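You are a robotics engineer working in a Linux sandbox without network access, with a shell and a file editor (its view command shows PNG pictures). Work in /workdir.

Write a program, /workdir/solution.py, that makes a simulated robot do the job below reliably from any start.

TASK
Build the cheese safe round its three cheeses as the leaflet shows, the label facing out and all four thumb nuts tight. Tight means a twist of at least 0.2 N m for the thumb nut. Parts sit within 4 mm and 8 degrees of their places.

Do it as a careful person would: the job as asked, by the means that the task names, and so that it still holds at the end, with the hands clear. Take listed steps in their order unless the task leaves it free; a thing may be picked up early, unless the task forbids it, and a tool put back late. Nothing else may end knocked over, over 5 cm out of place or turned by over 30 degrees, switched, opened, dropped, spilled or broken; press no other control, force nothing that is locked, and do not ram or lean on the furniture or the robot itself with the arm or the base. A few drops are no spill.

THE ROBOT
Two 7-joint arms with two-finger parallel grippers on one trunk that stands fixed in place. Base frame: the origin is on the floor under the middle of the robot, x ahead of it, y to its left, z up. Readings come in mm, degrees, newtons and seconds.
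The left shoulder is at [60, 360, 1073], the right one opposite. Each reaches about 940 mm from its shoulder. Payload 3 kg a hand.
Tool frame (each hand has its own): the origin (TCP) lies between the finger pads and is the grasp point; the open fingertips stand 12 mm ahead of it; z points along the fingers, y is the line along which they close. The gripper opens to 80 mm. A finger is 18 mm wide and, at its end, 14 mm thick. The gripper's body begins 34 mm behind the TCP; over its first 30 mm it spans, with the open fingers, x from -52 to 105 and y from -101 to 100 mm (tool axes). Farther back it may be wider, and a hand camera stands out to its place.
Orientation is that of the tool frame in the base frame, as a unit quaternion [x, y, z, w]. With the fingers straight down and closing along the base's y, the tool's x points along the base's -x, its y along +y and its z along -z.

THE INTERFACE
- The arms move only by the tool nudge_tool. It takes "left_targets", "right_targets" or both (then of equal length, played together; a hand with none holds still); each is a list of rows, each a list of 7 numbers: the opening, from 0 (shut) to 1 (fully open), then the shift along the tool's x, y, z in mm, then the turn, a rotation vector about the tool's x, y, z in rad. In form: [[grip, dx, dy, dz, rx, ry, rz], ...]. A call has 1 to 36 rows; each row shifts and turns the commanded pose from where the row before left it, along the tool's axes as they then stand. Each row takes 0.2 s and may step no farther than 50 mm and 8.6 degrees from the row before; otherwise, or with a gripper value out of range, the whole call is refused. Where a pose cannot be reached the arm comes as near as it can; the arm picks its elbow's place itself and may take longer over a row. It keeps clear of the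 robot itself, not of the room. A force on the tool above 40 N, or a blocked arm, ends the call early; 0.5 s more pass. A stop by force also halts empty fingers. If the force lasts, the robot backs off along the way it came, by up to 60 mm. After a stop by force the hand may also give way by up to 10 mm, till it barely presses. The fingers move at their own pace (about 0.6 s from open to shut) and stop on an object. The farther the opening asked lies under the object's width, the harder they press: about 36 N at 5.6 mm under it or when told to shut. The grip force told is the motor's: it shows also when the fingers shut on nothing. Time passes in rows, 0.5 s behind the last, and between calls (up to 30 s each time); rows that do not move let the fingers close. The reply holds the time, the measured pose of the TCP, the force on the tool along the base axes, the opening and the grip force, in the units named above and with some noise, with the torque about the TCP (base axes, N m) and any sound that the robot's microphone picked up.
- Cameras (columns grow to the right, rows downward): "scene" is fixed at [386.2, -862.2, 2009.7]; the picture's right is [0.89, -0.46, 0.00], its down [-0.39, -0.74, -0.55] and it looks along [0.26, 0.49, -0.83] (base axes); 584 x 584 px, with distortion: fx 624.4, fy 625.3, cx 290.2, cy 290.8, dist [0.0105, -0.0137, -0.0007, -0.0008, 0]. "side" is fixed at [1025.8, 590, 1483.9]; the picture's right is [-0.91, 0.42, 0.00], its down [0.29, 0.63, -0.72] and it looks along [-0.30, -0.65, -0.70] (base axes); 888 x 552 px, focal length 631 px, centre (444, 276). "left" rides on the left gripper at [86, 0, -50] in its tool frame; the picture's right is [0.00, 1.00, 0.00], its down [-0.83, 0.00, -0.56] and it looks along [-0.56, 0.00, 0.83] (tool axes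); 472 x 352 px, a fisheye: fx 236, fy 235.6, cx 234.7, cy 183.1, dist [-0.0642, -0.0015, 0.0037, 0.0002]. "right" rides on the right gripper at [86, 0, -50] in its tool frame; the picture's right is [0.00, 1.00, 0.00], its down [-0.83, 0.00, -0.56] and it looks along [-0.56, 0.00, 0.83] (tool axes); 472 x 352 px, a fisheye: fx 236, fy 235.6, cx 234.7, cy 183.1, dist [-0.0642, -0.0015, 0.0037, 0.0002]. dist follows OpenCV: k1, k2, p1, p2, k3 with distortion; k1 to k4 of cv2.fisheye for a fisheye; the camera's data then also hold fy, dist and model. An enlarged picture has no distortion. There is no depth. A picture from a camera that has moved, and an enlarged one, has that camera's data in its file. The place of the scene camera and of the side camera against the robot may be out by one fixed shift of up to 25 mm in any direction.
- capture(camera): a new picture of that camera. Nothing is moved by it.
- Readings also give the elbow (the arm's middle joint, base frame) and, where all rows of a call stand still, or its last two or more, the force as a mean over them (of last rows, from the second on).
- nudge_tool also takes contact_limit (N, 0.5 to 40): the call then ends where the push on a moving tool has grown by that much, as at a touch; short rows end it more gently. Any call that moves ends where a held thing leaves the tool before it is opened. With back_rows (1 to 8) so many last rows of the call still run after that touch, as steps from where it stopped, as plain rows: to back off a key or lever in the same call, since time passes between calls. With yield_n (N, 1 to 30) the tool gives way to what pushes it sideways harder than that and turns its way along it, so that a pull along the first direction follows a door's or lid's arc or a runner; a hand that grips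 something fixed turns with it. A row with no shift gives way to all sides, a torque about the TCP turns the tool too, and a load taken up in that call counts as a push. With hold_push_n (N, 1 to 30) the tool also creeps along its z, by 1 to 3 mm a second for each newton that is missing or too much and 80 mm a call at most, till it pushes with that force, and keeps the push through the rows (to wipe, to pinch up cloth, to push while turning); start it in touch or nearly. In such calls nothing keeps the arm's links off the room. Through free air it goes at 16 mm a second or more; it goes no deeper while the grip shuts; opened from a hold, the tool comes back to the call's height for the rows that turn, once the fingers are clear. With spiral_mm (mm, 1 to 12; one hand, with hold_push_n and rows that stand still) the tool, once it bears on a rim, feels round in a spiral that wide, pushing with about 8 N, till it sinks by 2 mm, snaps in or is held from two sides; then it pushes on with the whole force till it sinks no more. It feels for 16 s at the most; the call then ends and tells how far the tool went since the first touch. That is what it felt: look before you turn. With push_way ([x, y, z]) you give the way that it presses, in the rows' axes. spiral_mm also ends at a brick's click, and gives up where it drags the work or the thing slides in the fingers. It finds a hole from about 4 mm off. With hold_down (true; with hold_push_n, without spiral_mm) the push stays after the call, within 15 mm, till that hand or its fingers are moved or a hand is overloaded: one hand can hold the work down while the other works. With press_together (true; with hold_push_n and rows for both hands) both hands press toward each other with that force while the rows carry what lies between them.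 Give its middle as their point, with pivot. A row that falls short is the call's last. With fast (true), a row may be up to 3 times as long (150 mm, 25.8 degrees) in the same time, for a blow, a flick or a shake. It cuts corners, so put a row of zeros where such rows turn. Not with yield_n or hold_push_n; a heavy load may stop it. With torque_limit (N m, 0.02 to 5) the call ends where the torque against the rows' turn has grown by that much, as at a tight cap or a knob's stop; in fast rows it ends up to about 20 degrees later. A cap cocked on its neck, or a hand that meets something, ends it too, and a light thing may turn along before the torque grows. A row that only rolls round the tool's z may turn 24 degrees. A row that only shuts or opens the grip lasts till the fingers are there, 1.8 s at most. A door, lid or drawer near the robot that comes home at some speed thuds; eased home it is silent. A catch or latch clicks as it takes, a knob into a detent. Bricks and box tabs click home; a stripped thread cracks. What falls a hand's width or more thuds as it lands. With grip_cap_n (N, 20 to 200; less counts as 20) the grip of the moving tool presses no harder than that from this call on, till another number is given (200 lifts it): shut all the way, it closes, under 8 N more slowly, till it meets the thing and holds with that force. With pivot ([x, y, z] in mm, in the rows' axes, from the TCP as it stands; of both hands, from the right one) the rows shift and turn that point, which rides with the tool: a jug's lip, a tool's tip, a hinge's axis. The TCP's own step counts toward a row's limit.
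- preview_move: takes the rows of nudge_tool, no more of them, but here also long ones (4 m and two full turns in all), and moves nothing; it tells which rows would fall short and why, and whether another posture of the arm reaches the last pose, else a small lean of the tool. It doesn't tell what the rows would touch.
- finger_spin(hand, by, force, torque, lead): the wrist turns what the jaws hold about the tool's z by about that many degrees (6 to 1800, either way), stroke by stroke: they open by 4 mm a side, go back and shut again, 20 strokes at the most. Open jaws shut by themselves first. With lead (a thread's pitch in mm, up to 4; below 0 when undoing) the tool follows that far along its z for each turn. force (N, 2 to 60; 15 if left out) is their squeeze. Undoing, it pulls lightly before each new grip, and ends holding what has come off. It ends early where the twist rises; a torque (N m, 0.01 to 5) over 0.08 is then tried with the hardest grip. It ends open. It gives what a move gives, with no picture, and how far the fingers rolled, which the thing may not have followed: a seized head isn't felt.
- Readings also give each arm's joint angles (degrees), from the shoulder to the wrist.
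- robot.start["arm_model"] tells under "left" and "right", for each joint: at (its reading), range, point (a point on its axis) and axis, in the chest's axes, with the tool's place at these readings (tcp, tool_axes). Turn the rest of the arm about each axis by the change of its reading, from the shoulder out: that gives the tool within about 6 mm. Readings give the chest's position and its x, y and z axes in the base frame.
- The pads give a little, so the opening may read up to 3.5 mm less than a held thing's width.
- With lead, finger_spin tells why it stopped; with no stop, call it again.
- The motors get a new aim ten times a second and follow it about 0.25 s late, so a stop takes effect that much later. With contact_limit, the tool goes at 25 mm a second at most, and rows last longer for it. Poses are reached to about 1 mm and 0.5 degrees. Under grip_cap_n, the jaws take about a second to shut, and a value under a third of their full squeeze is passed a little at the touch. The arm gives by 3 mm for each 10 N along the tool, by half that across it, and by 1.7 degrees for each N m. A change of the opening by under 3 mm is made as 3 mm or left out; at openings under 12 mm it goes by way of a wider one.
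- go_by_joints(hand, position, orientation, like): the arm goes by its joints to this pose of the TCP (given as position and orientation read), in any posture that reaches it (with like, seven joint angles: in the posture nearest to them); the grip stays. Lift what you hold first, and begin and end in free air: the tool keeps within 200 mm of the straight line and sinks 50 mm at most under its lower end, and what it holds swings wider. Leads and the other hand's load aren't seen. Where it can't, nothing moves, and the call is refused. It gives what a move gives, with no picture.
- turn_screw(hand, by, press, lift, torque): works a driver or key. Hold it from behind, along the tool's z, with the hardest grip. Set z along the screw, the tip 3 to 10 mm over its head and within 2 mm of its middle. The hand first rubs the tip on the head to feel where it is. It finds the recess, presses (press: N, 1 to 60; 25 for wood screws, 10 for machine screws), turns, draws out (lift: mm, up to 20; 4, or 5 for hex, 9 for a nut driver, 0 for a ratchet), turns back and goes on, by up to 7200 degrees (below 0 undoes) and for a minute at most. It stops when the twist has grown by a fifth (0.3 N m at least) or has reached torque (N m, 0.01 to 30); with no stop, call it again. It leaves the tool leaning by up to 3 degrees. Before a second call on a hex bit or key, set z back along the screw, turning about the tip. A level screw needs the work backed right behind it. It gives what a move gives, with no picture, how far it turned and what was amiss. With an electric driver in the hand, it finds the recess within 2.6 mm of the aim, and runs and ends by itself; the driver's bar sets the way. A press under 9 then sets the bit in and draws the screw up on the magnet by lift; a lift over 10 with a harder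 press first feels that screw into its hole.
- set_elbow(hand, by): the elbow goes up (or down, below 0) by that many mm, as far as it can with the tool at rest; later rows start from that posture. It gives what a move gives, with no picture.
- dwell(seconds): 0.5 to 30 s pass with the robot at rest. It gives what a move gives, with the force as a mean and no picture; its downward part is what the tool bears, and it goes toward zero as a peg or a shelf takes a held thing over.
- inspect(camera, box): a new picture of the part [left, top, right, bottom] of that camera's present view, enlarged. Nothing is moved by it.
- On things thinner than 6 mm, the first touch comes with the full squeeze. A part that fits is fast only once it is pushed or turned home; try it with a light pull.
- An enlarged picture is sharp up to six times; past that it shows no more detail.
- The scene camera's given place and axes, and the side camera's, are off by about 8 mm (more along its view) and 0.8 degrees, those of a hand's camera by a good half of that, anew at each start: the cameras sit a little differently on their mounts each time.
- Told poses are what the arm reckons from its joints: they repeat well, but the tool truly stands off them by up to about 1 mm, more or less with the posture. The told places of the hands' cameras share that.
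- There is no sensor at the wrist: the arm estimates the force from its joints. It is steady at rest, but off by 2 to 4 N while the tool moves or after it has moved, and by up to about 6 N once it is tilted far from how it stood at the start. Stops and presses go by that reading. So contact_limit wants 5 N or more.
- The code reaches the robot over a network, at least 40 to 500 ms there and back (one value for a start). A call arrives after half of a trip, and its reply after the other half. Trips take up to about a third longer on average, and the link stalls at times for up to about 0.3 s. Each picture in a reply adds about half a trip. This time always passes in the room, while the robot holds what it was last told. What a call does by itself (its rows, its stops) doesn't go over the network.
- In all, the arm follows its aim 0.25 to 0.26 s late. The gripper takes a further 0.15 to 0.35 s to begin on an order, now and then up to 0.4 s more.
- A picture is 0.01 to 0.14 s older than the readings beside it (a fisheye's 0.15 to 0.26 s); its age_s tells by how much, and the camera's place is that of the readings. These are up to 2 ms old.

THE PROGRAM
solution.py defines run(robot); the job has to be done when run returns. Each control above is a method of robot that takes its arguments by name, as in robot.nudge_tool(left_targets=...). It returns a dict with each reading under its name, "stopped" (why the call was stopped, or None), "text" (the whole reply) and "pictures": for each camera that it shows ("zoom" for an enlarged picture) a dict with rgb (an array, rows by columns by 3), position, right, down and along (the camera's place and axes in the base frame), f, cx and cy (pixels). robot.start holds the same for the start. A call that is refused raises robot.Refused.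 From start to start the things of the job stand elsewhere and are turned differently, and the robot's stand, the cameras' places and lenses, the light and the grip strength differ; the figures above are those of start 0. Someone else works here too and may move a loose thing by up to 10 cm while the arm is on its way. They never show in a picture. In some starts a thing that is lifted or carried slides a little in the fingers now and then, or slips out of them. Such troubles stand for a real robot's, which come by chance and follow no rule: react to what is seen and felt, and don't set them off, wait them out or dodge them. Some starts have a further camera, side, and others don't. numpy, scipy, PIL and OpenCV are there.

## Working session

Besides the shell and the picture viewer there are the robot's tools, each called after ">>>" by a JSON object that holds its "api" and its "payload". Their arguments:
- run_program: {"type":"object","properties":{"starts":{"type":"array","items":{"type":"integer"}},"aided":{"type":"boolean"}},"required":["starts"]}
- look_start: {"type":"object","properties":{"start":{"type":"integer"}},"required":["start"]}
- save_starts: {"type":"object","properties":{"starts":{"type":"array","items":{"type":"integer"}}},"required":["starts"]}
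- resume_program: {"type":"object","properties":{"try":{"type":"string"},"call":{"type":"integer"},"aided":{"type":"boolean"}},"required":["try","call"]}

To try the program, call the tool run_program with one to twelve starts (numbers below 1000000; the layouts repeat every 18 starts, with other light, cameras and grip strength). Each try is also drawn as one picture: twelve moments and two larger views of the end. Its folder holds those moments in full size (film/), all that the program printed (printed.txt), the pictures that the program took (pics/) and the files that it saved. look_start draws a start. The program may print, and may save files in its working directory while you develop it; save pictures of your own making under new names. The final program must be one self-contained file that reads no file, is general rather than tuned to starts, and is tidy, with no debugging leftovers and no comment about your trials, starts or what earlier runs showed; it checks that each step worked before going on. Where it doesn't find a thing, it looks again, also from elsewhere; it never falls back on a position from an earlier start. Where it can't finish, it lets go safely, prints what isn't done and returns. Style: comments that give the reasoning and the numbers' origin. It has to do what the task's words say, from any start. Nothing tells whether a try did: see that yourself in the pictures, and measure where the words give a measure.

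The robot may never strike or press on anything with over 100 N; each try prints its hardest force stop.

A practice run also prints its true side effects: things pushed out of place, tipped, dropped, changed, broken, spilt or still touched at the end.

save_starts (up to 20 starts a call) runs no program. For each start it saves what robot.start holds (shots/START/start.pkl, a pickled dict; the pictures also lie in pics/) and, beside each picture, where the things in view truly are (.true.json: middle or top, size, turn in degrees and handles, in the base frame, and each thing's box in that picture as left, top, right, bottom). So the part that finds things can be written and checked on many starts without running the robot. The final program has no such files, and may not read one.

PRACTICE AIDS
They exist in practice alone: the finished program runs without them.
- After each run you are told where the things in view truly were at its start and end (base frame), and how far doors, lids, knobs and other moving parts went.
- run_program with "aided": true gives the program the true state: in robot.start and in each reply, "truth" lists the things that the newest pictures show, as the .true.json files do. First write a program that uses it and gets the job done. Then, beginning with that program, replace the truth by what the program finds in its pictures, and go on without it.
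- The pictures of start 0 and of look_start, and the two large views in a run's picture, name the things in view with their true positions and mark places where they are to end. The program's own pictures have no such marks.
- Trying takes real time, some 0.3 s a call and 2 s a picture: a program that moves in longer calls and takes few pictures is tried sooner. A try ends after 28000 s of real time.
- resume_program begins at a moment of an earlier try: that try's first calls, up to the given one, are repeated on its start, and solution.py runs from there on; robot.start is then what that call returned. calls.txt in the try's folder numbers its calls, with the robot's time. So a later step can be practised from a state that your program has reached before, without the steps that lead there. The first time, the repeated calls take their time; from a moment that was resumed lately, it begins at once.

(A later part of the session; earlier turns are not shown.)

```bash
cd /workdir/dev; cat wrapdev.py build.py fake.py load.py ed.py
```

```text
import os as _os
np.set_printoptions(suppress=True,precision=2,linewidth=200)
_REC=None
def _e(a,b): return to_step(inverse(a)@b)*[1,1,1,57.3,57.3,57.3]
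def _p(P): return np.r_[P[:3,3],yaw_of(P),tilt_of(P)]
def _overlay(view,parts,others):
    im=view.rgb.clip(0,255).astype('u1').copy()
    for t in traces_of([view],parts,others,0.6):
        good=t.weight*(np.abs(t.linearise()[0])<np.maximum(.5*t.scale,.7))>.3
        for q,g in zip(t.pixels,good): cv2.circle(im,(int(q[0]*16),int(q[1]*16)),9,(0,255,255) if g else (255,0,255),-1,cv2.LINE_AA,4)
    return im
_fit0=fit
def fit(views,freedoms,others=(),*a,**k):
    before={p:p.pose for p in freedoms}
    r=_fit0(views,freedoms,others,*a,**k)
    if _REC and 'widths' not in k and not (len(views)==1 and a==() and k.get('reach')==0):
        for p in freedoms: _REC.note('  fit',p.kind,p.hand or '','sup %.2f'%r[p],'d',_e(before[p],p.pose),'at',to_step(inverse(before[p]@inverse(before[p]))@p.pose@turn('x',180))*[1,1,1,57.3,57.3,57.3] if p.hand else _p(p.pose))
        if views and _REC.n>_SURVEYED[0]:
            ims=[cv2.resize(_overlay(v,list(freedoms),list(dict.fromkeys([*others,*freedoms]))),(472,472)) for v in views]
            _os.makedirs('ov',exist_ok=True); cv2.imwrite(f'ov/{_REC.n:04d}_{list(freedoms)[0].kind.split()[0]}.jpg',np.hstack(ims)[...,::-1],[1,88])
    return r
_SURVEYED=[0]
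_held0=fit_held
def fit_held(view,part,sigma,others):
    p0=part.pose; r=_held0(view,part,sigma,others)
    if _REC:
        _REC.note('  hold',part.kind,'sup %.2f'%r,'d(tool)',_e(np.eye(4),part.pose@inverse(p0)),'at',_e(np.eye(4),part.pose@turn('x',180)))
        _os.makedirs('ov',exist_ok=True); cv2.imwrite(f'ov/{_REC.n:04d}_hold_{part.kind.split()[0]}.jpg',cv2.resize(_overlay(view,[part],others),(472,472))[...,::-1],[1,88])
    return r
_mp0,_ms0,_ls0=EndFace.measured_pose,EndFace.moved_since,label_side
_ei0=EndFace.__init__
def _ei(s,view,panel): _ei0(s,view,panel); s.dev=view,panel
def _mp(s):
    r=_mp0(s); view,panel=s.dev
    _REC.note('  endface foot',s.foot(),None if r is None else _e(np.eye(4),r@inverse(s.pose)),'at',None if r is None else _e(np.eye(4),r@inverse(panel.pose@inverse(s.pose)@inverse(rail_grip(panel,np.sign(r[0,0])).pose))))
    return r
def _ms(s,e):
    r=_ms0(s,e); _REC.note('  moved %.2f'%r); return r
EndFace.__init__,EndFace.measured_pose,EndFace.moved_since=_ei,_mp,_ms
def label_side(view,panel):
    r=_ls0(view,panel); pose=view.seen_pose(panel); side=np.sign(inverse(pose)[1,3])
    red=lambda xs: view.colours(to_pixels(view.lens,apply(pose,[(x,3*side,RAIL+z) for x in xs for z in(4,7,10)]))[None])[0,:,0].mean()
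    _REC.note('  label',r,'seen side',side,'ratio %.2f'%(red(range(-24,25,3))/red((-46,-42,-38,38,42,46)))); return r
_play0=Rig.play
def _play(s,rows,**o):
    r=_play0(s,rows,**o)
    _REC.note('play',*[f'{a.name[0]}{len(q)} {a.stance(a.pose)} w{a.width} g{s.robot.last.get(a.name+"_grip_force")} F{a.force} M{np.array(s.robot.last[a.name+"_moment"])}' for a,q in rows.items()],o or '',s.robot.last.get('heard') or '')
    return r
Rig.play=_play
class _Pk(_pickle.Pickler):
    def persistent_id(s,o):
        if isinstance(o,Recorder): return 'robot'
        if isinstance(o,Shape):
            for k,v in SHAPES.items():
                if v is o: return 'shape:'+k
        if isinstance(o,type) and globals().get(o.__name__) is o: return 'class:'+o.__name__
class _Up(_pickle.Unpickler):
    def persistent_load(s,i):
        return _REC if i=='robot' else SHAPES[i[6:]] if i[:6]=='shape:' else globals()[i[6:]]
def run(robot):
    global _REC
    robot=_REC=Recorder(robot); first=0
    if RESUME:
        import io,base64
        first,n0,blob=RESUME; b=_Up(io.BytesIO(base64.b64decode(blob))).load(); robot.n=n0
        if 'left_position' in robot.start:
            for a in b.arms: a.read(robot.start)
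    else: b=Builder(robot)
    steps=b.steps(); import re
    S=int((re.findall(r'start(\d+)$',_os.getcwd())or[-1])[0]); skip=globals().get('SKIPS',{}).get(S,SKIP if not ONLY or S in ONLY else [])
    try:
        for i,(name,step) in enumerate(steps):
            if i<first or name in skip: continue
            if i>=STOP: break
            with open(f'ck{i:02d}.pkl','wb') as f: _Pk(f).dump(b); _pickle.dump(robot.n,f)
            robot.note('=====',i,name); t=robot.clock
            _SURVEYED[0]=10**9 if i==0 else 0
            b.carry_out(step)
            print(i,name,'%.0f'%(robot.clock-t),end='; ')
        with open(f'ck{i if i>=STOP else i+1:02d}.pkl','wb') as f: _Pk(f).dump(b); _pickle.dump(robot.n,f)
        if EXTRA: EXTRA(b,S)
        if STOP>50: b.stand_down(); print('DONE %.0f'%robot.clock)
    except Exception as e:
        robot.note('EXC',_traceback.format_exc()); print('\nFAILED',name,repr(e))
        b.stand_down()
_print0=print
def print(*a,**k):
    _print0(*a,**k)
    if _REC and 'end' not in k and 'file' not in k: _REC.note('PRINT',*a)
#!/usr/bin/env python3
"""build.py [final] [stop=N] [resume=RUN:step] [skip=a,b] [extra=file]"""
import sys,pickle,base64,pickletools,io
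D='/workdir/dev/'; A=dict((a.split('=',1)+[''])[:2] for a in sys.argv[1:])
src=''.join(open(D+f+'.py').read() for f in 'geo shapes vision finder arms routes bench builder'.split())
if 'final' not in A:
    res='None'
    if 'resume' in A:
        run,i=A['resume'].split(':'); raw=open(f'/workdir/runs/{run}/ck{int(i):02d}.pkl','rb').read()
        f=io.BytesIO(raw)
        for op,_,_ in pickletools.genops(f): pass
        n=pickle.load(f); res=repr((int(i),n,base64.b64encode(raw).decode())); print('resume at call',n)
    src+=open(D+'rec.py').read()+open(D+'wrapdev.py').read()
    src+=f"RESUME={res}\nSTOP={A.get('stop',99)}\nSKIP={A.get('skip','').split(',')}\nONLY=[{A.get('only','')}]\nEXTRA=None\n"
    if 'extra' in A: src+=open(D+A['extra']).read()
open('/workdir/solution.py','w').write(src); compile(src,'solution.py','exec')
#!/usr/bin/env python3
"""Kinematic smoke test of solution.py (dev build): blank pictures, fits pretend to succeed."""
import sys,os,pickle,copy,json,glob,time
import numpy as np
from scipy.spatial.transform import Rotation as R
S=int(sys.argv[1]); os.makedirs('/tmp/fake_start%d'%S,exist_ok=True); os.chdir('/tmp/fake_start%d'%S); S%=18
G={'__name__':'sol'}; 
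import types; M=types.ModuleType('sol'); sys.modules['sol']=M; G=M.__dict__
exec(compile(open('/workdir/solution.py').read(),'solution.py','exec'),G)
exec(open('/workdir/dev/devtools.py').read(),G)
globals().update({k:v for k,v in G.items() if k not in('print','__name__')})
class Fake:
    class Refused(Exception): pass
    def __init__(s):
        s.start=pickle.load(open(f'/workdir/shots/{S}/start.pkl','rb')); s.t=0
        s.P={h:frame(s.start[h+'_position'],R.from_quat(s.start[h+'_orientation']).as_matrix()) for h in('left','right')}
        s.mount={h:inverse(s.P[h])@told_pose(s.start['pictures'][h]) for h in s.P}
        s.w={h:80. for h in s.P}; s.g={h:0 for h in s.P}; s.n=0; s.pics=0
    def rep(s,**k):
        r=dict(clock=s.t,stopped=None,text='',pictures={},truth=[dict(name=n,centre=[740,-100,750],yaw=s.n*40,foot_top_z=[740,760]) for n in ('thumb nut','grooved post','goat cheese','ashed cheese','washed cheese','short gauze panel','labelled gauze panel')])
        for h,P in s.P.items():
            r.update({h+'_position':list(P[:3,3]),h+'_orientation':list(R.from_matrix(P[:3,:3]).as_quat()),h+'_gripper_width':s.w[h],h+'_grip_force':s.g[h],h+'_contact_force':[0,0,0],h+'_moment':[0,0,0],h+'_joint angles':[0]*7})
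        r.update(k); return r
    def nudge_tool(s,left_targets=None,right_targets=None,**o):
        for h,rows in(('left',left_targets),('right',right_targets)):
            if not rows: continue
            assert 1<=len(rows)<=36
            for r in rows:
                assert 0<=r[0]<=1 and np.linalg.norm(r[1:4])<=50 and np.degrees(np.linalg.norm(r[4:]))<=(24 if not any(r[1:6]) else 8.6),r
                s.P[h]=s.P[h]@from_step(np.array(r[1:]))
            w=80*rows[-1][0]; s.w[h]=w; s.g[h]=0
            if WIDTH[h] is not None:
                if w<WIDTH[h]: s.w[h]=WIDTH[h]; s.g[h]=30
                else: WIDTH[h]=None
            a=getattr(B[0],h)
            if a.spare_reach(s.P[h][:3,3],s.P[h][:3,2])<0: print('  !! out of reach',h,a.stance(s.P[h]))
        s.t+=.2*len(left_targets or right_targets)+.8; s.n+=1
        if 'torque_limit' in o:
            s.k=getattr(s,'k',0)+1
            if s.k%9 in(8,0): return s.rep(stopped='torque')
        return s.rep()
    def pic(s,h):
        p=dict(s.start['pictures'][h]); E=s.P[h]@s.mount[h]
        p.update(position=E[:3,3],right=E[:3,0],down=E[:3,1],along=E[:3,2]); s.t+=.5; s.pics+=1
        return p
    def capture(s,camera): return s.rep(pictures={camera:s.pic(camera)})
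    def inspect(s,camera,box): return s.rep(pictures={'zoom':s.pic(camera)})
    def go_by_joints(s,hand,position,orientation,like): s.P[hand]=frame(position,R.from_quat(orientation).as_matrix()); return s.rep()
    def dwell(s,seconds): s.t+=seconds; return s.rep()
    def finger_spin(s,hand,by,**k):
        s.P[hand]=s.P[hand]@shift(z=k.get('lead',0)*by/360); s.t+=30; return s.rep(**{'fingers rolled':100})
WIDTH={'left':None,'right':None}; B=[None]
_c0=Bench.close_on
def close_on(s,arm,part,grip): WIDTH[arm.name]=grip.width; return _c0(s,arm,part,grip)
Bench.close_on=close_on
f0=G['fit']
def fit_(views,freedoms,*a,**k):
    b={p:p.pose for p in freedoms}
    if 'real' in sys.argv: f0(views,freedoms,*a,**k)
    for p in b: p.pose=b[p]
    return {p:1. for p in b}
EndFace.measured_pose=lambda s:s.pose; EndFace.moved_since=lambda s,e:0; G['label_side']=lambda v,p:-1
G['fit']=fit_; G['fit_held']=lambda *a:1.
def survey(s):
    B[0]=s; s.parts=[p for p in truth_parts(S) if p.kind in SHAPES]
    for p in s.parts:
        if p.kind in('base','roof','rack') : p.pose=nearest_turn(p.pose,-90,180)
        if 'cheese' in p.kind: goat=p; p.pose=placed(*p.place,-90)
    nuts=s.all_of('nut')
    while len(s.all_of('nut'))<4: s.parts.append(Part('nut',shift(0,40*len(s.all_of('nut'))-160)@nuts[0].pose))
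    s.parts+=[Part('stand',p.pose@shift(z=-8)) for p in s.all_of(*PANELS)]
    for a in s.arms: a.camera.table_tone=np.array([0,0,5.])
Builder.survey=survey
r=Fake(); t=time.time(); G['run'](r); print('\nsim',r.t,'moves',r.n,'pics',r.pics,'cpu',time.time()-t)
print(''.join(l for l in open('log.txt').read().split('EXC')[1:]))
# offline loader: exec all sources + devtools, and load checkpoints
import sys,pickle,io
D='/workdir/dev/'
for f in 'geo shapes vision finder arms routes bench builder devtools'.split(): exec(compile(open(D+f+'.py').read(),D+f+'.py','exec'))
class _Up(pickle.Unpickler):
    def persistent_load(s,i):
        return None if i=='robot' else TOPPLED[i[6:]] if i[:6]=='topld:' else SHAPES.get(i[6:],SHAPES['nut']) if i[:6]=='shape:' else globals()[i[6:]]
def ck(run,i): return _Up(open(f'/workdir/runs/{run}/ck{i:02d}.pkl','rb')).load()
def P_(P): return np.r_[P[:3,3],yaw_of(P),tilt_of(P)]
def sub(path, pairs):
    path='/workdir/dev/'+path; s=open(path).read()
    for a,b in pairs:
        assert s.count(a)==1,(path,a,s.count(a))
        s=s.replace(a,b)
    open(path,'w').write(s)
def cut(path,a,b,new):
    path='/workdir/dev/'+path; s=open(path).read(); i=s.index(a); j=s.index(b,i) if b else len(s)
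    open(path,'w').write(s[:i]+new+s[j:])
```

```bash
cd /workdir/dev; cat x4.py; cat rec.py; ls ../runs | tail -20
```

```text
_ALL=[n for n in ['goat cheese','ashed cheese','washed cheese','long panel','short panel','labelled panel']+[f'nut {i}' for i in (1,2,3,4)]]
SKIPS={s:_ALL for s in (21,23)}|{s:_ALL+['roof']+[f'post {i}' for i in (1,2,3,4)] for s in (0,5,2,4)}
_NAME={'post':'grooved post','nut':'thumb nut','long panel':'long gauze panel','short panel':'short gauze panel','labelled panel':'labelled gauze panel','base':'cheese safe base','roof':'cheese safe roof'}
def _things(R):
    t=R.last.get('truth') or []
    return t['things'] if isinstance(t,dict) else t
def _tr(R,kind,near,skip=()):
    c=[t for t in _things(R) if t['name']==_NAME.get(kind,kind) and all(np.linalg.norm(np.array(t['centre'])-s)>4 for s in skip)]
    return min(c,key=lambda t:np.linalg.norm(np.array(t['centre'])-near)) if c else None
def _s(t): return t and {k:v for k,v in t.items() if k not in('box','size','name')}
def _extra(r): return {k:v for k,v in r.items() if k[:4] not in ('left','ches','text','pict','righ','trut')}
def nuts(b,S):
    arm=b.right; R=b.robot; N=R.note
    def look(tag=''):
        M=np.array(R.last['right_moment']); R.inspect(camera='right',box=[190,130,280,220])
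        t=_tr(R,'nut',arm.pose[:3,3]); o=_tr(R,'roof',arm.pose[:3,3])
        N('T',tag,'toolyaw %.1f'%arm.stance(arm.pose)[3],'z %.1f'%arm.pose[2,3],'Mz',M[2],'w',arm.width,'g',arm.squeeze,_s(t),o and o['yaw'])
        return t['yaw'] if t else None
    def back(nut,shut,to=STROKE/2):
        arm.opening=33.; up=tool_pose(*arm.aim[:2,3],nut.place[2]+NUT_HOLD,yaw_of(arm.aim))
        rows=arm.still(1)+arm.rows([up],5.)+arm.roll(arm.twist(arm.aim)-to); arm.opening=shut; b.play({arm:rows+arm.still(1)})
    def roll(nut,deg,step,still=0):
        seated=b.base.place[2]+EAVES+ROOF; lead=min(deg/360,nut.place[2]-seated)
        b.play({arm:arm.rows([raised(arm.aim,-lead)],1.)+arm.roll(deg,step)+arm.still(still)}); nut.pose=raised(nut.pose,-lead)
    def probe(nut):
        back(nut,0.); look('probe')
        for k in range(3):
            for j in range(3): roll(nut,2,2,2); look('+2')
            b.set_opening(arm,33); look('open'); b.set_opening(arm,0); look('shut')
        for j in range(3): roll(nut,20,4,2); look('+20')
        b.set_opening(arm,33); look('open')
    def spin(nut,**k):
        r=R.finger_spin(hand='right',lead=1.0,**k); arm.read(r); N('SPIN',k,_extra(r),r['text'][:400].replace('\n',' ')); arm.opening=arm.width; look('spun')
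        nut.pose=shift(*nut.place[:2],max(arm.pose[2,3]-NUT_HOLD,b.base.place[2]+EAVES+ROOF)); return r
    for i,proto in enumerate({21:'13',23:'42'}[S]):
        N('=====',21+i,'proto',proto)
        nut=b.start_nut(RODS[i]); b.leave(arm); look('started')
        if i==0: N('TRUTHKEYS',type(R.last.get('truth')),str(R.last.get('truth'))[:600])
        if proto in '13':
            for k in range(7): back(nut,22.); roll(nut,STROKE,23.9); look('stroke')
        if proto=='1':
            done=0
            for k in range(4):
                back(nut,22.); y=look('back')
                for j in range(7):
                    roll(nut,40,10,2); y2=look('+40')
                    done+=abs(wrap(y-y2))<25; y=y2
                    if done>1: break
                if done>1: break
            probe(nut)
        if proto=='3':
            for k in range(3):
                r=spin(nut,by=500,force=15,torque=.3)
                if r['fingers rolled']<490: break
            probe(nut)
        if proto=='4':
            for k in range(11): back(nut,0.); roll(nut,STROKE,23.9,2); look('stroke')
            probe(nut)
        if proto=='2':
            for k in range(4): back(nut,22.); roll(nut,STROKE,23.9); look('stroke')
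            for k in range(2):
                r=spin(nut,by=1500,force=25,torque=.25)
                if r['fingers rolled']<1490: break
            probe(nut)
        b.let_go(arm); b.check_base(arm); nut.seat=shift(*RODS[i],EAVES+ROOF); b.look(arm,[nut])
def _drop(b,arm,part,spot,height,tilt=0,way=(30,0,20)):
    R=b.robot; N=R.note; others=[p.place+(0,0,p.shape.high[2]/2) if not hasattr(p,'c') else p.c for p in b.parts if p is not part]
    goal=b.tool_for(arm,placed(*spot,TABLE+height,yaw_of(b.pose_of(part))))
    if abs(arm.twist(goal))>100: goal=b.tool_for(arm,placed(*spot,TABLE+height,yaw_of(b.pose_of(part))-arm.twist(goal)))
    b.travel(arm,goal)
    cl=b.cloud()
    for yw in (0,40,-40,80,-80,120,-120) if tilt else ():
        g=goal@turn('z',yw)@turn('y',tilt)
        if arm.reaches(g,20) and all(clearance(p,arm.opening,cl,arm.held)>15 for p in arm.route([g],10,5)): b.move({arm:[g]}); break
    kind=part.kind; b.leave(arm); arm.opening=60.; b.play({arm:arm.rows([frame(way)@arm.aim],8.)+arm.still(3)}); N('DROP',kind,spot,height,tilt)
    part.pose=placed(*spot,TABLE,0); b.withdraw(arm); t=None
    for tw in (-70,0,70):
        p=np.r_[spot,TABLE]; b.travel(arm,b.lookout(arm,tool_pose(*spot,1010,arm.easy_yaw(p)+tw)@shift(50))); b.picture(arm); t=_tr(R,kind,p,others) or t; N('T far',kind,_s(t))
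    part.kind='dropped'
    if not t or t['centre'][2]<700: part.pose=shift(0,0,0); part.c=np.zeros(3); return None
    c=part.c=np.array(t['centre']); r=np.linalg.norm(part.shape.high-part.shape.low)/2*.8; h=t['foot_top_z'][1]-TABLE
    part.shape=Shape([block(r,r,0,h)]); part.pose=placed(*c[:2],TABLE,0); SHAPES['d%d'%len(SHAPES)]=part.shape
    cl=b.cloud()
    for tw,z in ((-45,60),(45,60)):
        P=tool_pose(*c[:2],TABLE+h+z,arm.easy_yaw(c)+tw)
        while clearance(P,80,cl)<12: P=raised(P,10)
        b.travel(arm,arm.within_reach(P,10)); b.enlarged(arm,c+corners((-r,-r,-10),(r,r,10)),10); t=_tr(R,kind,c,others) or t; N('T near',kind,_s(t))
    return t
def drops(b,S):
    R=b.robot; N=R.note; arm=b.right
    plan=[('goat cheese',(780,-230),110,60*(S==0)),('ashed cheese',(790,-130),110,50*(S==5)),('washed cheese',(740,-60),110,60*(S==5)),
          ('nut',(720,-250),150,0),('nut',(800,-200),150,60),('nut',(760,-100),80,0),('nut',(720,-170),30,60*(S==0)),('post',(760,-170),120,0),('post',(740,-40),10,0)]
    for i,(kind,spot,h,tilt) in enumerate(plan):
        N('=====',21+i,kind)
        try:
            part=b.fetch(kind,nut_grips() if kind=='nut' else post_grips() if kind=='post' else cheese_grips(kind))
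            _drop(b,arm,part,spot,h,tilt,(0,40,20) if h>10 else (0,60,0))
        except Mishap as e: N('MISHAP',e); b.recover()
def panels(b,S):
    R=b.robot; N=R.note; L=b.left
    for i,(kind,spot) in enumerate({2:[('labelled panel',(710,-120)),('short panel',(700,10))],4:[('labelled panel',(785,-100)),('short panel',(785,10))]}[S]):
        N('=====',21+i,kind)
        panel=min(b.loose(kind),key=lambda p:np.linalg.norm(p.place-L.shoulder)); b.take(L,panel,corner_grips(panel)); b.feel(L,raised(L.aim,32),limit=10.)
        end=-np.sign(L.grip.pose[0,3]); b.travel(L,b.tool_for(L,placed(*spot,TABLE+60,-90*end))); b.move({L:[L.aim@turn('x',(8 if S==2 else -8))]})
        half=panel.shape.high[0]; others=[p.place+(0,0,61.5) for p in b.parts if p is not panel]
        b.leave(L); L.opening=60.; b.play({L:L.rows([L.aim@shift(z=-60)],15.)+L.still(3)}); panel.pose=placed(*spot,TABLE,0); t=None
        arm=b.right
        for tw in (-70,0,70):
            p=np.r_[spot,TABLE]; b.travel(arm,b.lookout(arm,tool_pose(*spot,1010,arm.easy_yaw(p)+tw)@shift(50))); b.picture(arm); t=_tr(R,kind,p,others) or t; N('T far',kind,_s(t))
        panel.kind='dropped'; c=np.array(t['centre']); F=placed(*c,t['yaw']); panel.pose=F@turn('x',90)@shift(z=-61.5)
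        if F[0,1]<0: F=F@turn('z',180)
        yaw=yaw_of(F)%180; rail=apply(F,(0,-54.5,0)); yaw+=180*(abs(arm.twist(placed(*rail,yaw)))>abs(arm.twist(placed(*rail,yaw+180))))
        top=t['foot_top_z'][1]; G=tool_pose(*rail[:2],top+12,yaw)
        b.travel(arm,raised(G,70),26.); b.enlarged(arm,apply(panel.pose,panel.shape.skin),10); N('T near',_s(_tr(R,kind,c,others)))
        b.move({arm:[raised(G,4)]}); b.feel(arm,raised(G,-22),6.,1.0); N('TOUCH tip z',arm.pose[2,3]-12); b.enlarged(arm,apply(arm.pose,corners((-25,-25,0),(25,25,14))),5)
        b.move({arm:[raised(arm.pose,.2)]},settle=1); b.set_opening(arm,0.); b.enlarged(arm,apply(arm.pose,corners((-25,-25,0),(25,25,14))),5)
        def T(tag): b.picture(arm); N('T',tag,'w',arm.width,_s(_tr(R,kind,arm.pose[:3,3],others)))
        T('shut')
        for h,st in ((8,2),(20,5),(100,15)):
            b.play({arm:arm.rows([raised(arm.aim,h)],st)+arm.still(2)}); T('up%d'%h)
        if arm.width>8:
            b.play({arm:arm.rows([tool_pose(620,-100,TABLE+150,270)],25.)+arm.still(2)}); T('moved')
            for lean in (45,90):
                N('stop',b.play({arm:arm.rows([tool_pose(620,-100,TABLE+150,270,0,lean)],25.,6.)+arm.still(2)}),arm.joints); T('lean%d'%lean)
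            b.play({arm:arm.rows([tool_pose(620,-100,TABLE+150,270)],25.,6.)+arm.still(2)}); T('back')
            b.play({arm:arm.rows([tool_pose(760,-220,TABLE+100,270),tool_pose(760,-220,TABLE+45,270)],25.)})
        b.set_opening(arm,40.); b.play({arm:arm.still(3)}); T('dropped'); b.travel(arm,arm.rest)
    N('===== 25 reach')
    for arm,y,yaw,sg in ((b.right,-150,270,1),(b.left,20,90,-1)):
        b.travel(arm,tool_pose(620,y,1000,yaw),60.)
        for st in ((560,y,980,yaw,0,45*sg),(500,y,950,yaw,0,90*sg),(490,y,745,yaw,0,90*sg),(500,y,950,yaw,0,90*sg),(620,y,1000,yaw,0,0)):
            N('stop',b.play({arm:arm.rows([tool_pose(*st)],35.)+arm.still(1)}),arm.joints)
        e=arm.easy_yaw((680,y))
        for yw in (e-70,e,e+70):
            for tilt in (-70,0,40,0):
                N('stop',round(yw-e),tilt,b.play({arm:arm.rows([tool_pose(680,y,1000,yw,tilt)],35.)+arm.still(1)}),arm.joints)
        b.travel(arm,arm.rest)
def EXTRA(b,S):
    (nuts if S in(21,23) else drops if S in(0,5) else panels)(b,S)


# ---------------------------------------------------------------- dev wrapper
import pickle as _pickle, time as _time, traceback as _traceback
class Recorder:
    def __init__(s, robot):
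        s._r=robot; s.start=robot.start; s.Refused=robot.Refused; s.n=0; s.clock=robot.start.get('clock',0)
        s.f=open('record.pkl','wb'); s.log=open('log.txt','w'); s._dump('start',{},robot.start)
    def _dump(s,name,kw,r):
        if isinstance(r,dict):
            r=dict(r); r['pictures']={c:{**{k:v for k,v in p.items() if k!='rgb'},'png':cv2.imencode('.png',p['rgb'])[1]} for c,p in r.get('pictures',{}).items()}
        _pickle.dump((name,kw,r),s.f); s.f.flush()
    def note(s,*a):
        print(f'[{s.n} {s.clock:.0f}]',*a,file=s.log); s.log.flush()
    def __getattr__(s,name):
        def call(**kw):
            try: r=getattr(s._r,name)(**kw)
            except s.Refused as e:
                s.n+=1; s._dump(name,kw,str(e)); s.note('REFUSED',name,e); raise
            s.n+=1; s.clock=r.get('clock',s.clock); s._dump(name,kw,r); s.last=r
            if r.get('stopped'): s.note('stopped',name,r['stopped'][:110])
            return r
        return call
012_start3
012_start5
013_start0
013_start1
013_start2
013_start3
013_start4
013_start5
014_start18
014_start19
014_start20
014_start21
014_start22
014_start23
015_start0
015_start2
015_start21
015_start23
015_start4
015_start5
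```

```bash
cd /workdir/runs; for r in 015_start*; do echo == $r; cut -c1-330 $r/printed.txt | head -60; done 2>/dev/null | head -c 9000
```

```text
== 015_start0
0 look round 17; 1 clear the roof out of the way 31; 2 bring the base within reach 0; 3 rack 19; 4 slide the base to the work place 16; 
FAILED nut 4 Failure('no nut can be taken where it stands')
== 015_start2
0 look round 22; 1 clear the roof out of the way 35; 2 bring the base within reach 0; 3 rack 22; 4 slide the base to the work place 16; DONE 303
== 015_start21
0 look round 17; 1 clear the roof out of the way 32; 2 bring the base within reach 14; 3 rack 23; 4 slide the base to the work place 15; 8 post 1 37; 9 post 2 36; 10 post 3 46; 11 post 4 52; 16 roof 26; DONE 693
== 015_start23
0 look round 20; 1 clear the roof out of the way 34; 2 bring the base within reach 0; 3 rack 22; 4 slide the base to the work place 22; 8 post 1 38; 9 post 2 57; 10 post 3 56; 11 post 4 53; 16 roof 28; DONE 665
== 015_start4
0 look round 21; 1 clear the roof out of the way 35; 2 bring the base within reach 0; 3 rack 24; 4 slide the base to the work place 18; DONE 325
== 015_start5
0 look round 18; 1 clear the roof out of the way 32; 2 bring the base within reach 0; 3 rack 26; 4 slide the base to the work place 15; DONE 293
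```

```bash
cd /workdir/runs; for r in 015_start21 015_start23; do echo == $r; grep -E "\] (T |=====|SPIN)" $r/log.txt | awk '/proto/{p=1} p' | sed -E "s/'centre': \[[^]]*\], //; s/'foot_top_z'//; s/toolyaw//" | cut -c1-110 | awk '{print}' | grep -E "proto|probe|\+2 |open|shut|\+20|stroke" | sed -E 's/^\[[0-9]+ [0-9]+\] T //; s/ z [0-9.]+//; s/\{.*yaw.: / y/; s/, :.*//' | tr '\n' '|' | cut -c1-4200; echo; done
```

```text
== 015_start21
[185 300] ===== 21 proto 1|stroke  69.2 Mz 0.05 w 23.9 g 14.8  y-156.0, 'tilt': 0|stroke  69.3 Mz 0.03 w 23.9 g 14.7  y-66.0, 'tilt': 0|stroke  69.6 Mz 0.08 w 23.9 g 14.2  y24.0, 'tilt': 0|stroke  69.2 Mz 0.12 w 23.9 g 15.2  y114.0, 'tilt': 0|stroke  69.5 Mz 0.05 w 24.4 g 16.5  y-163.0, 'tilt': 0|stroke  69.8 Mz 0.09 w 24.4 g 16.1  y-83.0, 'tilt': 0|stroke  69.2 Mz -0.12 w 23.9 g 16.0  y-5.0, 'tilt': 0|probe  349.9 Mz 0.02 w 24.4 g 26.9  y111.0, 'tilt': 0|+2  347.9 Mz 0.07 w 24.4 g 27.0  y111.0, 'tilt': 0|+2  345.9 Mz 0.02 w 24.3 g 26.7  y111.0, 'tilt': 0|+2  343.8 Mz 0.15 w 24.2 g 27.1  y111.0, 'tilt': 0|open  343.8 Mz 0.08 w 33.1 g 0.1  y111.0, 'tilt': 0|shut  343.8 Mz 0.09 w 24.2 g 27.0  y111.0, 'tilt': 0|+2  341.6 Mz 0.1 w 24.1 g 27.2  y111.0, 'tilt': 0|+2  339.4 Mz 0.06 w 23.9 g 26.8  y111.0, 'tilt': 0|+2  337.7 Mz 0.18 w 23.8 g 27.4  y111.0, 'tilt': 0|open  337.7 Mz 0.12 w 32.8 g 0.0  y111.0, 'tilt': 0|shut  337.6 Mz -0.06 w 23.8 g 26.6  y111.0, 'tilt': 0|+2  335.9 Mz 0.25 w 23.8 g 27.4  y111.0, 'tilt': 0|+2  334.0 Mz 0.4 w 23.8 g 26.6  y110.0, 'tilt': 0|+2  332.0 Mz 0.44 w 23.8 g 27.3  y109.0, 'tilt': 0|open  331.5 Mz 0.22 w 32.8 g 0.1  y108.0, 'tilt': 0|shut  331.5 Mz 0.15 w 23.8 g 26.9  y108.0, 'tilt': 0|+20  311.6 Mz 0.01 w 24.3 g 26.9  y105.0, 'tilt': 0|+20  292.0 Mz 0.26 w 24.2 g 27.2  y105.0, 'tilt': 0|+20  271.6 Mz -0.02 w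 23.8 g 27.1  y105.0, 'tilt': 0|open  271.6 Mz 0.09 w 32.8 g 0.1  y105.0, 'tilt': 0|[288 455] ===== 22 proto 3|stroke  84.8 Mz 0.2 w 23.9 g 16.2  y71.0, 'tilt': 0|stroke  85.4 Mz 0.14 w 24.4 g 15.7  y153.0, 'tilt': 0|stroke  85.1 Mz 0.06 w 24.6 g 16.1  y-126.0, 'tilt': 0|stroke  85.4 Mz 0.08 w 23.9 g 16.2  y-48.0, 'tilt': 0|stroke  84.6 Mz 0.12 w 23.9 g 14.9  y40.0, 'tilt': 0|stroke  85.2 Mz 0.08 w 24.4 g 16.1  y121.0, 'tilt': 0|stroke  85.1 Mz 0.1 w 24.4 g 16.4  y-159.0, 'tilt': 0|probe  365.2 Mz 0.09 w 24.1 g 27.0  y-16.0, 'tilt': 0|+2  362.7 Mz 0.12 w 23.9 g 27.3  y-16.0, 'tilt': 0|+2  361.1 Mz 0.14 w 23.8 g 26.9  y-16.0, 'tilt': 0|+2  359.2 Mz 0.07 w 23.8 g 26.5  y-16.0, 'tilt': 0|open  359.2 Mz 0.06 w 32.8 g 0.0  y-16.0, 'tilt': 0|shut  359.2 Mz 0.14 w 23.8 g 27.0  y-16.0, 'tilt': 0|+2  357.6 Mz 0.36 w 23.8 g 26.9  y-16.0, 'tilt': 0|+2  355.5 Mz 0.34 w 23.8 g 27.0  y-16.0, 'tilt': 0|+2  353.3 Mz 0.42 w 23.9 g 27.1  y-16.0, 'tilt': 0|open  353.1 Mz 0.15 w 32.9 g 0.0  y-16.0, 'tilt': 0|shut  353.1 Mz 0.1 w 24.1 g 26.5  y-16.0, 'tilt': 0|+2  351.5 Mz 0.33 w 24.1 g 27.5  y-16.0, 'tilt': 0|+2  349.3 Mz 0.36 w 24.2 g 27.1  y-16.0, 'tilt': 0|+2  347.3 Mz 0.29 w 24.3 g 27.0  y-16.0, 'tilt': 0|open  347.3 Mz 0.09 w 33.3 g 0.0  y-16.0, 'tilt': 0|shut  347.3 Mz 0.01 w 24.3 g 27.1  y-16.0, 'tilt': 0|+20  327.4 Mz 0.1 w 23.8 g 27.2  y-16.0, 'tilt': 0|+20  307.1 Mz -0.05 w 24.2 g 27.0  y-16.0, 'tilt': 0|+20  287.2 Mz 0.05 w 24.3 g 27.2  y-16.0, 'tilt': 0|open  287.2 Mz -0.07 w 33.3 g 0.1  y-16.0, 'tilt': 0|

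== 015_start23
[192 328] ===== 21 proto 4|stroke  70.6 Mz -0.25 w 23.5 g 43.0  y114.0, 'tilt': 0|stroke  70.6 Mz -0.29 w 24.1 g 43.0  y-167.0, 'tilt': 0|stroke  70.5 Mz -0.14 w 23.7 g 42.8  y-89.0, 'tilt': 0|stroke  70.9 Mz -0.19 w 23.7 g 43.0  y-6.0, 'tilt': 0|stroke  70.6 Mz -0.34 w 24.1 g 42.7  y73.0, 'tilt': 0|stroke  70.4 Mz -0.1 w 23.7 g 42.5  y149.0, 'tilt': 0|stroke  70.6 Mz -0.18 w 23.7 g 43.3  y-131.0, 'tilt': 0|stroke  70.9 Mz -0.36 w 24.1 g 42.6  y14.0, 'tilt': 0|stroke  70.7 Mz -0.17 w 24.1 g 42.7  y13.0, 'tilt': 0|stroke  70.7 Mz -0.07 w 24.1 g 42.6  y13.0, 'tilt': 0|stroke  70.6 Mz -0.23 w 24.1 g 42.9  y13.0, 'tilt': 0|probe  350.9 Mz -0.04 w 23.9 g 42.6  y13.0, 'tilt': 0|+2  349.2 Mz -0.05 w 23.9 g 43.5  y13.0, 'tilt': 0|+2  347.1 Mz 0.06 w 24.1 g 43.3  y13.0, 'tilt': 0|+2  345.1 Mz 0.05 w 24.1 g 42.8  y12.0, 'tilt': 0|open  344.9 Mz -0.25 w 33.2 g 0.0  y12.0, 'tilt': 0|shut  344.9 Mz -0.39 w 24.1 g 43.3  y12.0, 'tilt': 0|+2  343.1 Mz -0.25 w 24.1 g 43.5  y12.0, 'tilt': 0|+2  341.0 Mz -0.06 w 24.1 g 43.1  y12.0, 'tilt': 0|+2  339.0 Mz -0.2 w 24.1 g 43.1  y12.0, 'tilt': 0|open  338.8 Mz -0.31 w 33.2 g 0.0  y12.0, 'tilt': 0|shut  338.8 Mz -0.41 w 24.1 g 42.9  y12.0, 'tilt': 0|+2  336.8 Mz -0.15 w 24.1 g 43.2  y12.0, 'tilt': 0|+2  334.9 Mz -0.27 w 23.9 g 42.9  y12.0, 'tilt': 0|+2  332.7 Mz -0.31 w 23.7 g 43.5  y12.0, 'tilt': 0|open  332.6 Mz -0.19 w 32.8 g 0.0  y12.0, 'tilt': 0|shut  332.5 Mz -0.37 w 23.7 g 42.7  y12.0, 'tilt': 0|+20  313.0 Mz -0.1 w 24.1 g 43.1  y12.0, 'tilt': 0|+20  293.4 Mz 0.39 w 23.7 g 42.6  y12.0, 'tilt': 0|+20  272.4 Mz -0.25 w 23.7 g 42.8  y12.0, 'tilt': 0|open  272.8 Mz -0.18 w 32.8 g 0.1  y12.0, 'tilt': 0|[285 492] ===== 22 proto 2|stroke  86.6 Mz -0.25 w 24.6 g 17.4  y12.0, 'tilt': 0|stroke  86.1 Mz -0.27 w 23.9 g 16.7  y12.0, 'tilt':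 0|stroke  86.4 Mz -0.29 w 23.9 g 19.6  y12.0, 'tilt': 0|stroke  86.3 Mz -0.16 w 24.4 g 16.8  y12.0, 'tilt': 0|probe  366.7 Mz -0.14 w 23.9 g 42.7  y12.0, 'tilt': 0|+2  364.4 Mz -0.25 w 23.9 g 43.6  y12.0, 'tilt': 0|+2  362.6 Mz -0.22 w 23.9 g 42.8  y12.0, 'tilt': 0|+2  360.5 Mz -0.28 w 23.9 g 42.6  y12.0, 'tilt': 0|open  360.5 Mz -0.3 w 33.0 g 0.1  y12.0, 'tilt': 0|shut  360.5 Mz -0.3 w 23.9 g 43.1  y12.0, 'tilt': 0|+2  358.7 Mz -0.35 w 23.9 g 43.1  y12.0, 'tilt': 0|+2  356.6 Mz -0.29 w 23.9 g 43.4  y12.0, 'tilt': 0|+2  354.5 Mz -0.28 w 23.9 g 42.9  y12.0, 'tilt': 0|open  354.5 Mz -0.29 w 33.0 g 0.0  y12.0, 'tilt': 0|shut  354.5 Mz -0.28 w 23.9 g 43.5  y12.0, 'tilt': 0|+2  352.3 Mz -0.34 w 23.9 g 42.8  y12.0, 'tilt': 0|+2  350.5 Mz -0.28 w 23.9 g 43.0  y12.0, 'tilt': 0|+2  348.4 Mz -0.3 w 23.9 g 42.8  y12.0, 'tilt': 0|open  348.4 Mz -0.28 w 33.0 g 0.1  y12.0, 'tilt': 0|shut  348.4 Mz -0.28 w 23.9 g 43.4  y12.0, 'tilt': 0|+20  328.4 Mz -0.31 w 23.9 g 43.3  y12.0, 'tilt': 0|+20  308.3 Mz -0.17 w 23.9 g 42.6  y12.0, 'tilt': 0|+20  288.3 Mz -0.21 w 23.9 g 43.2  y12.0, 'tilt': 0|open  288.3 Mz -0.22 w 33.0 g 0.0  y12.0, 'tilt': 0|
```

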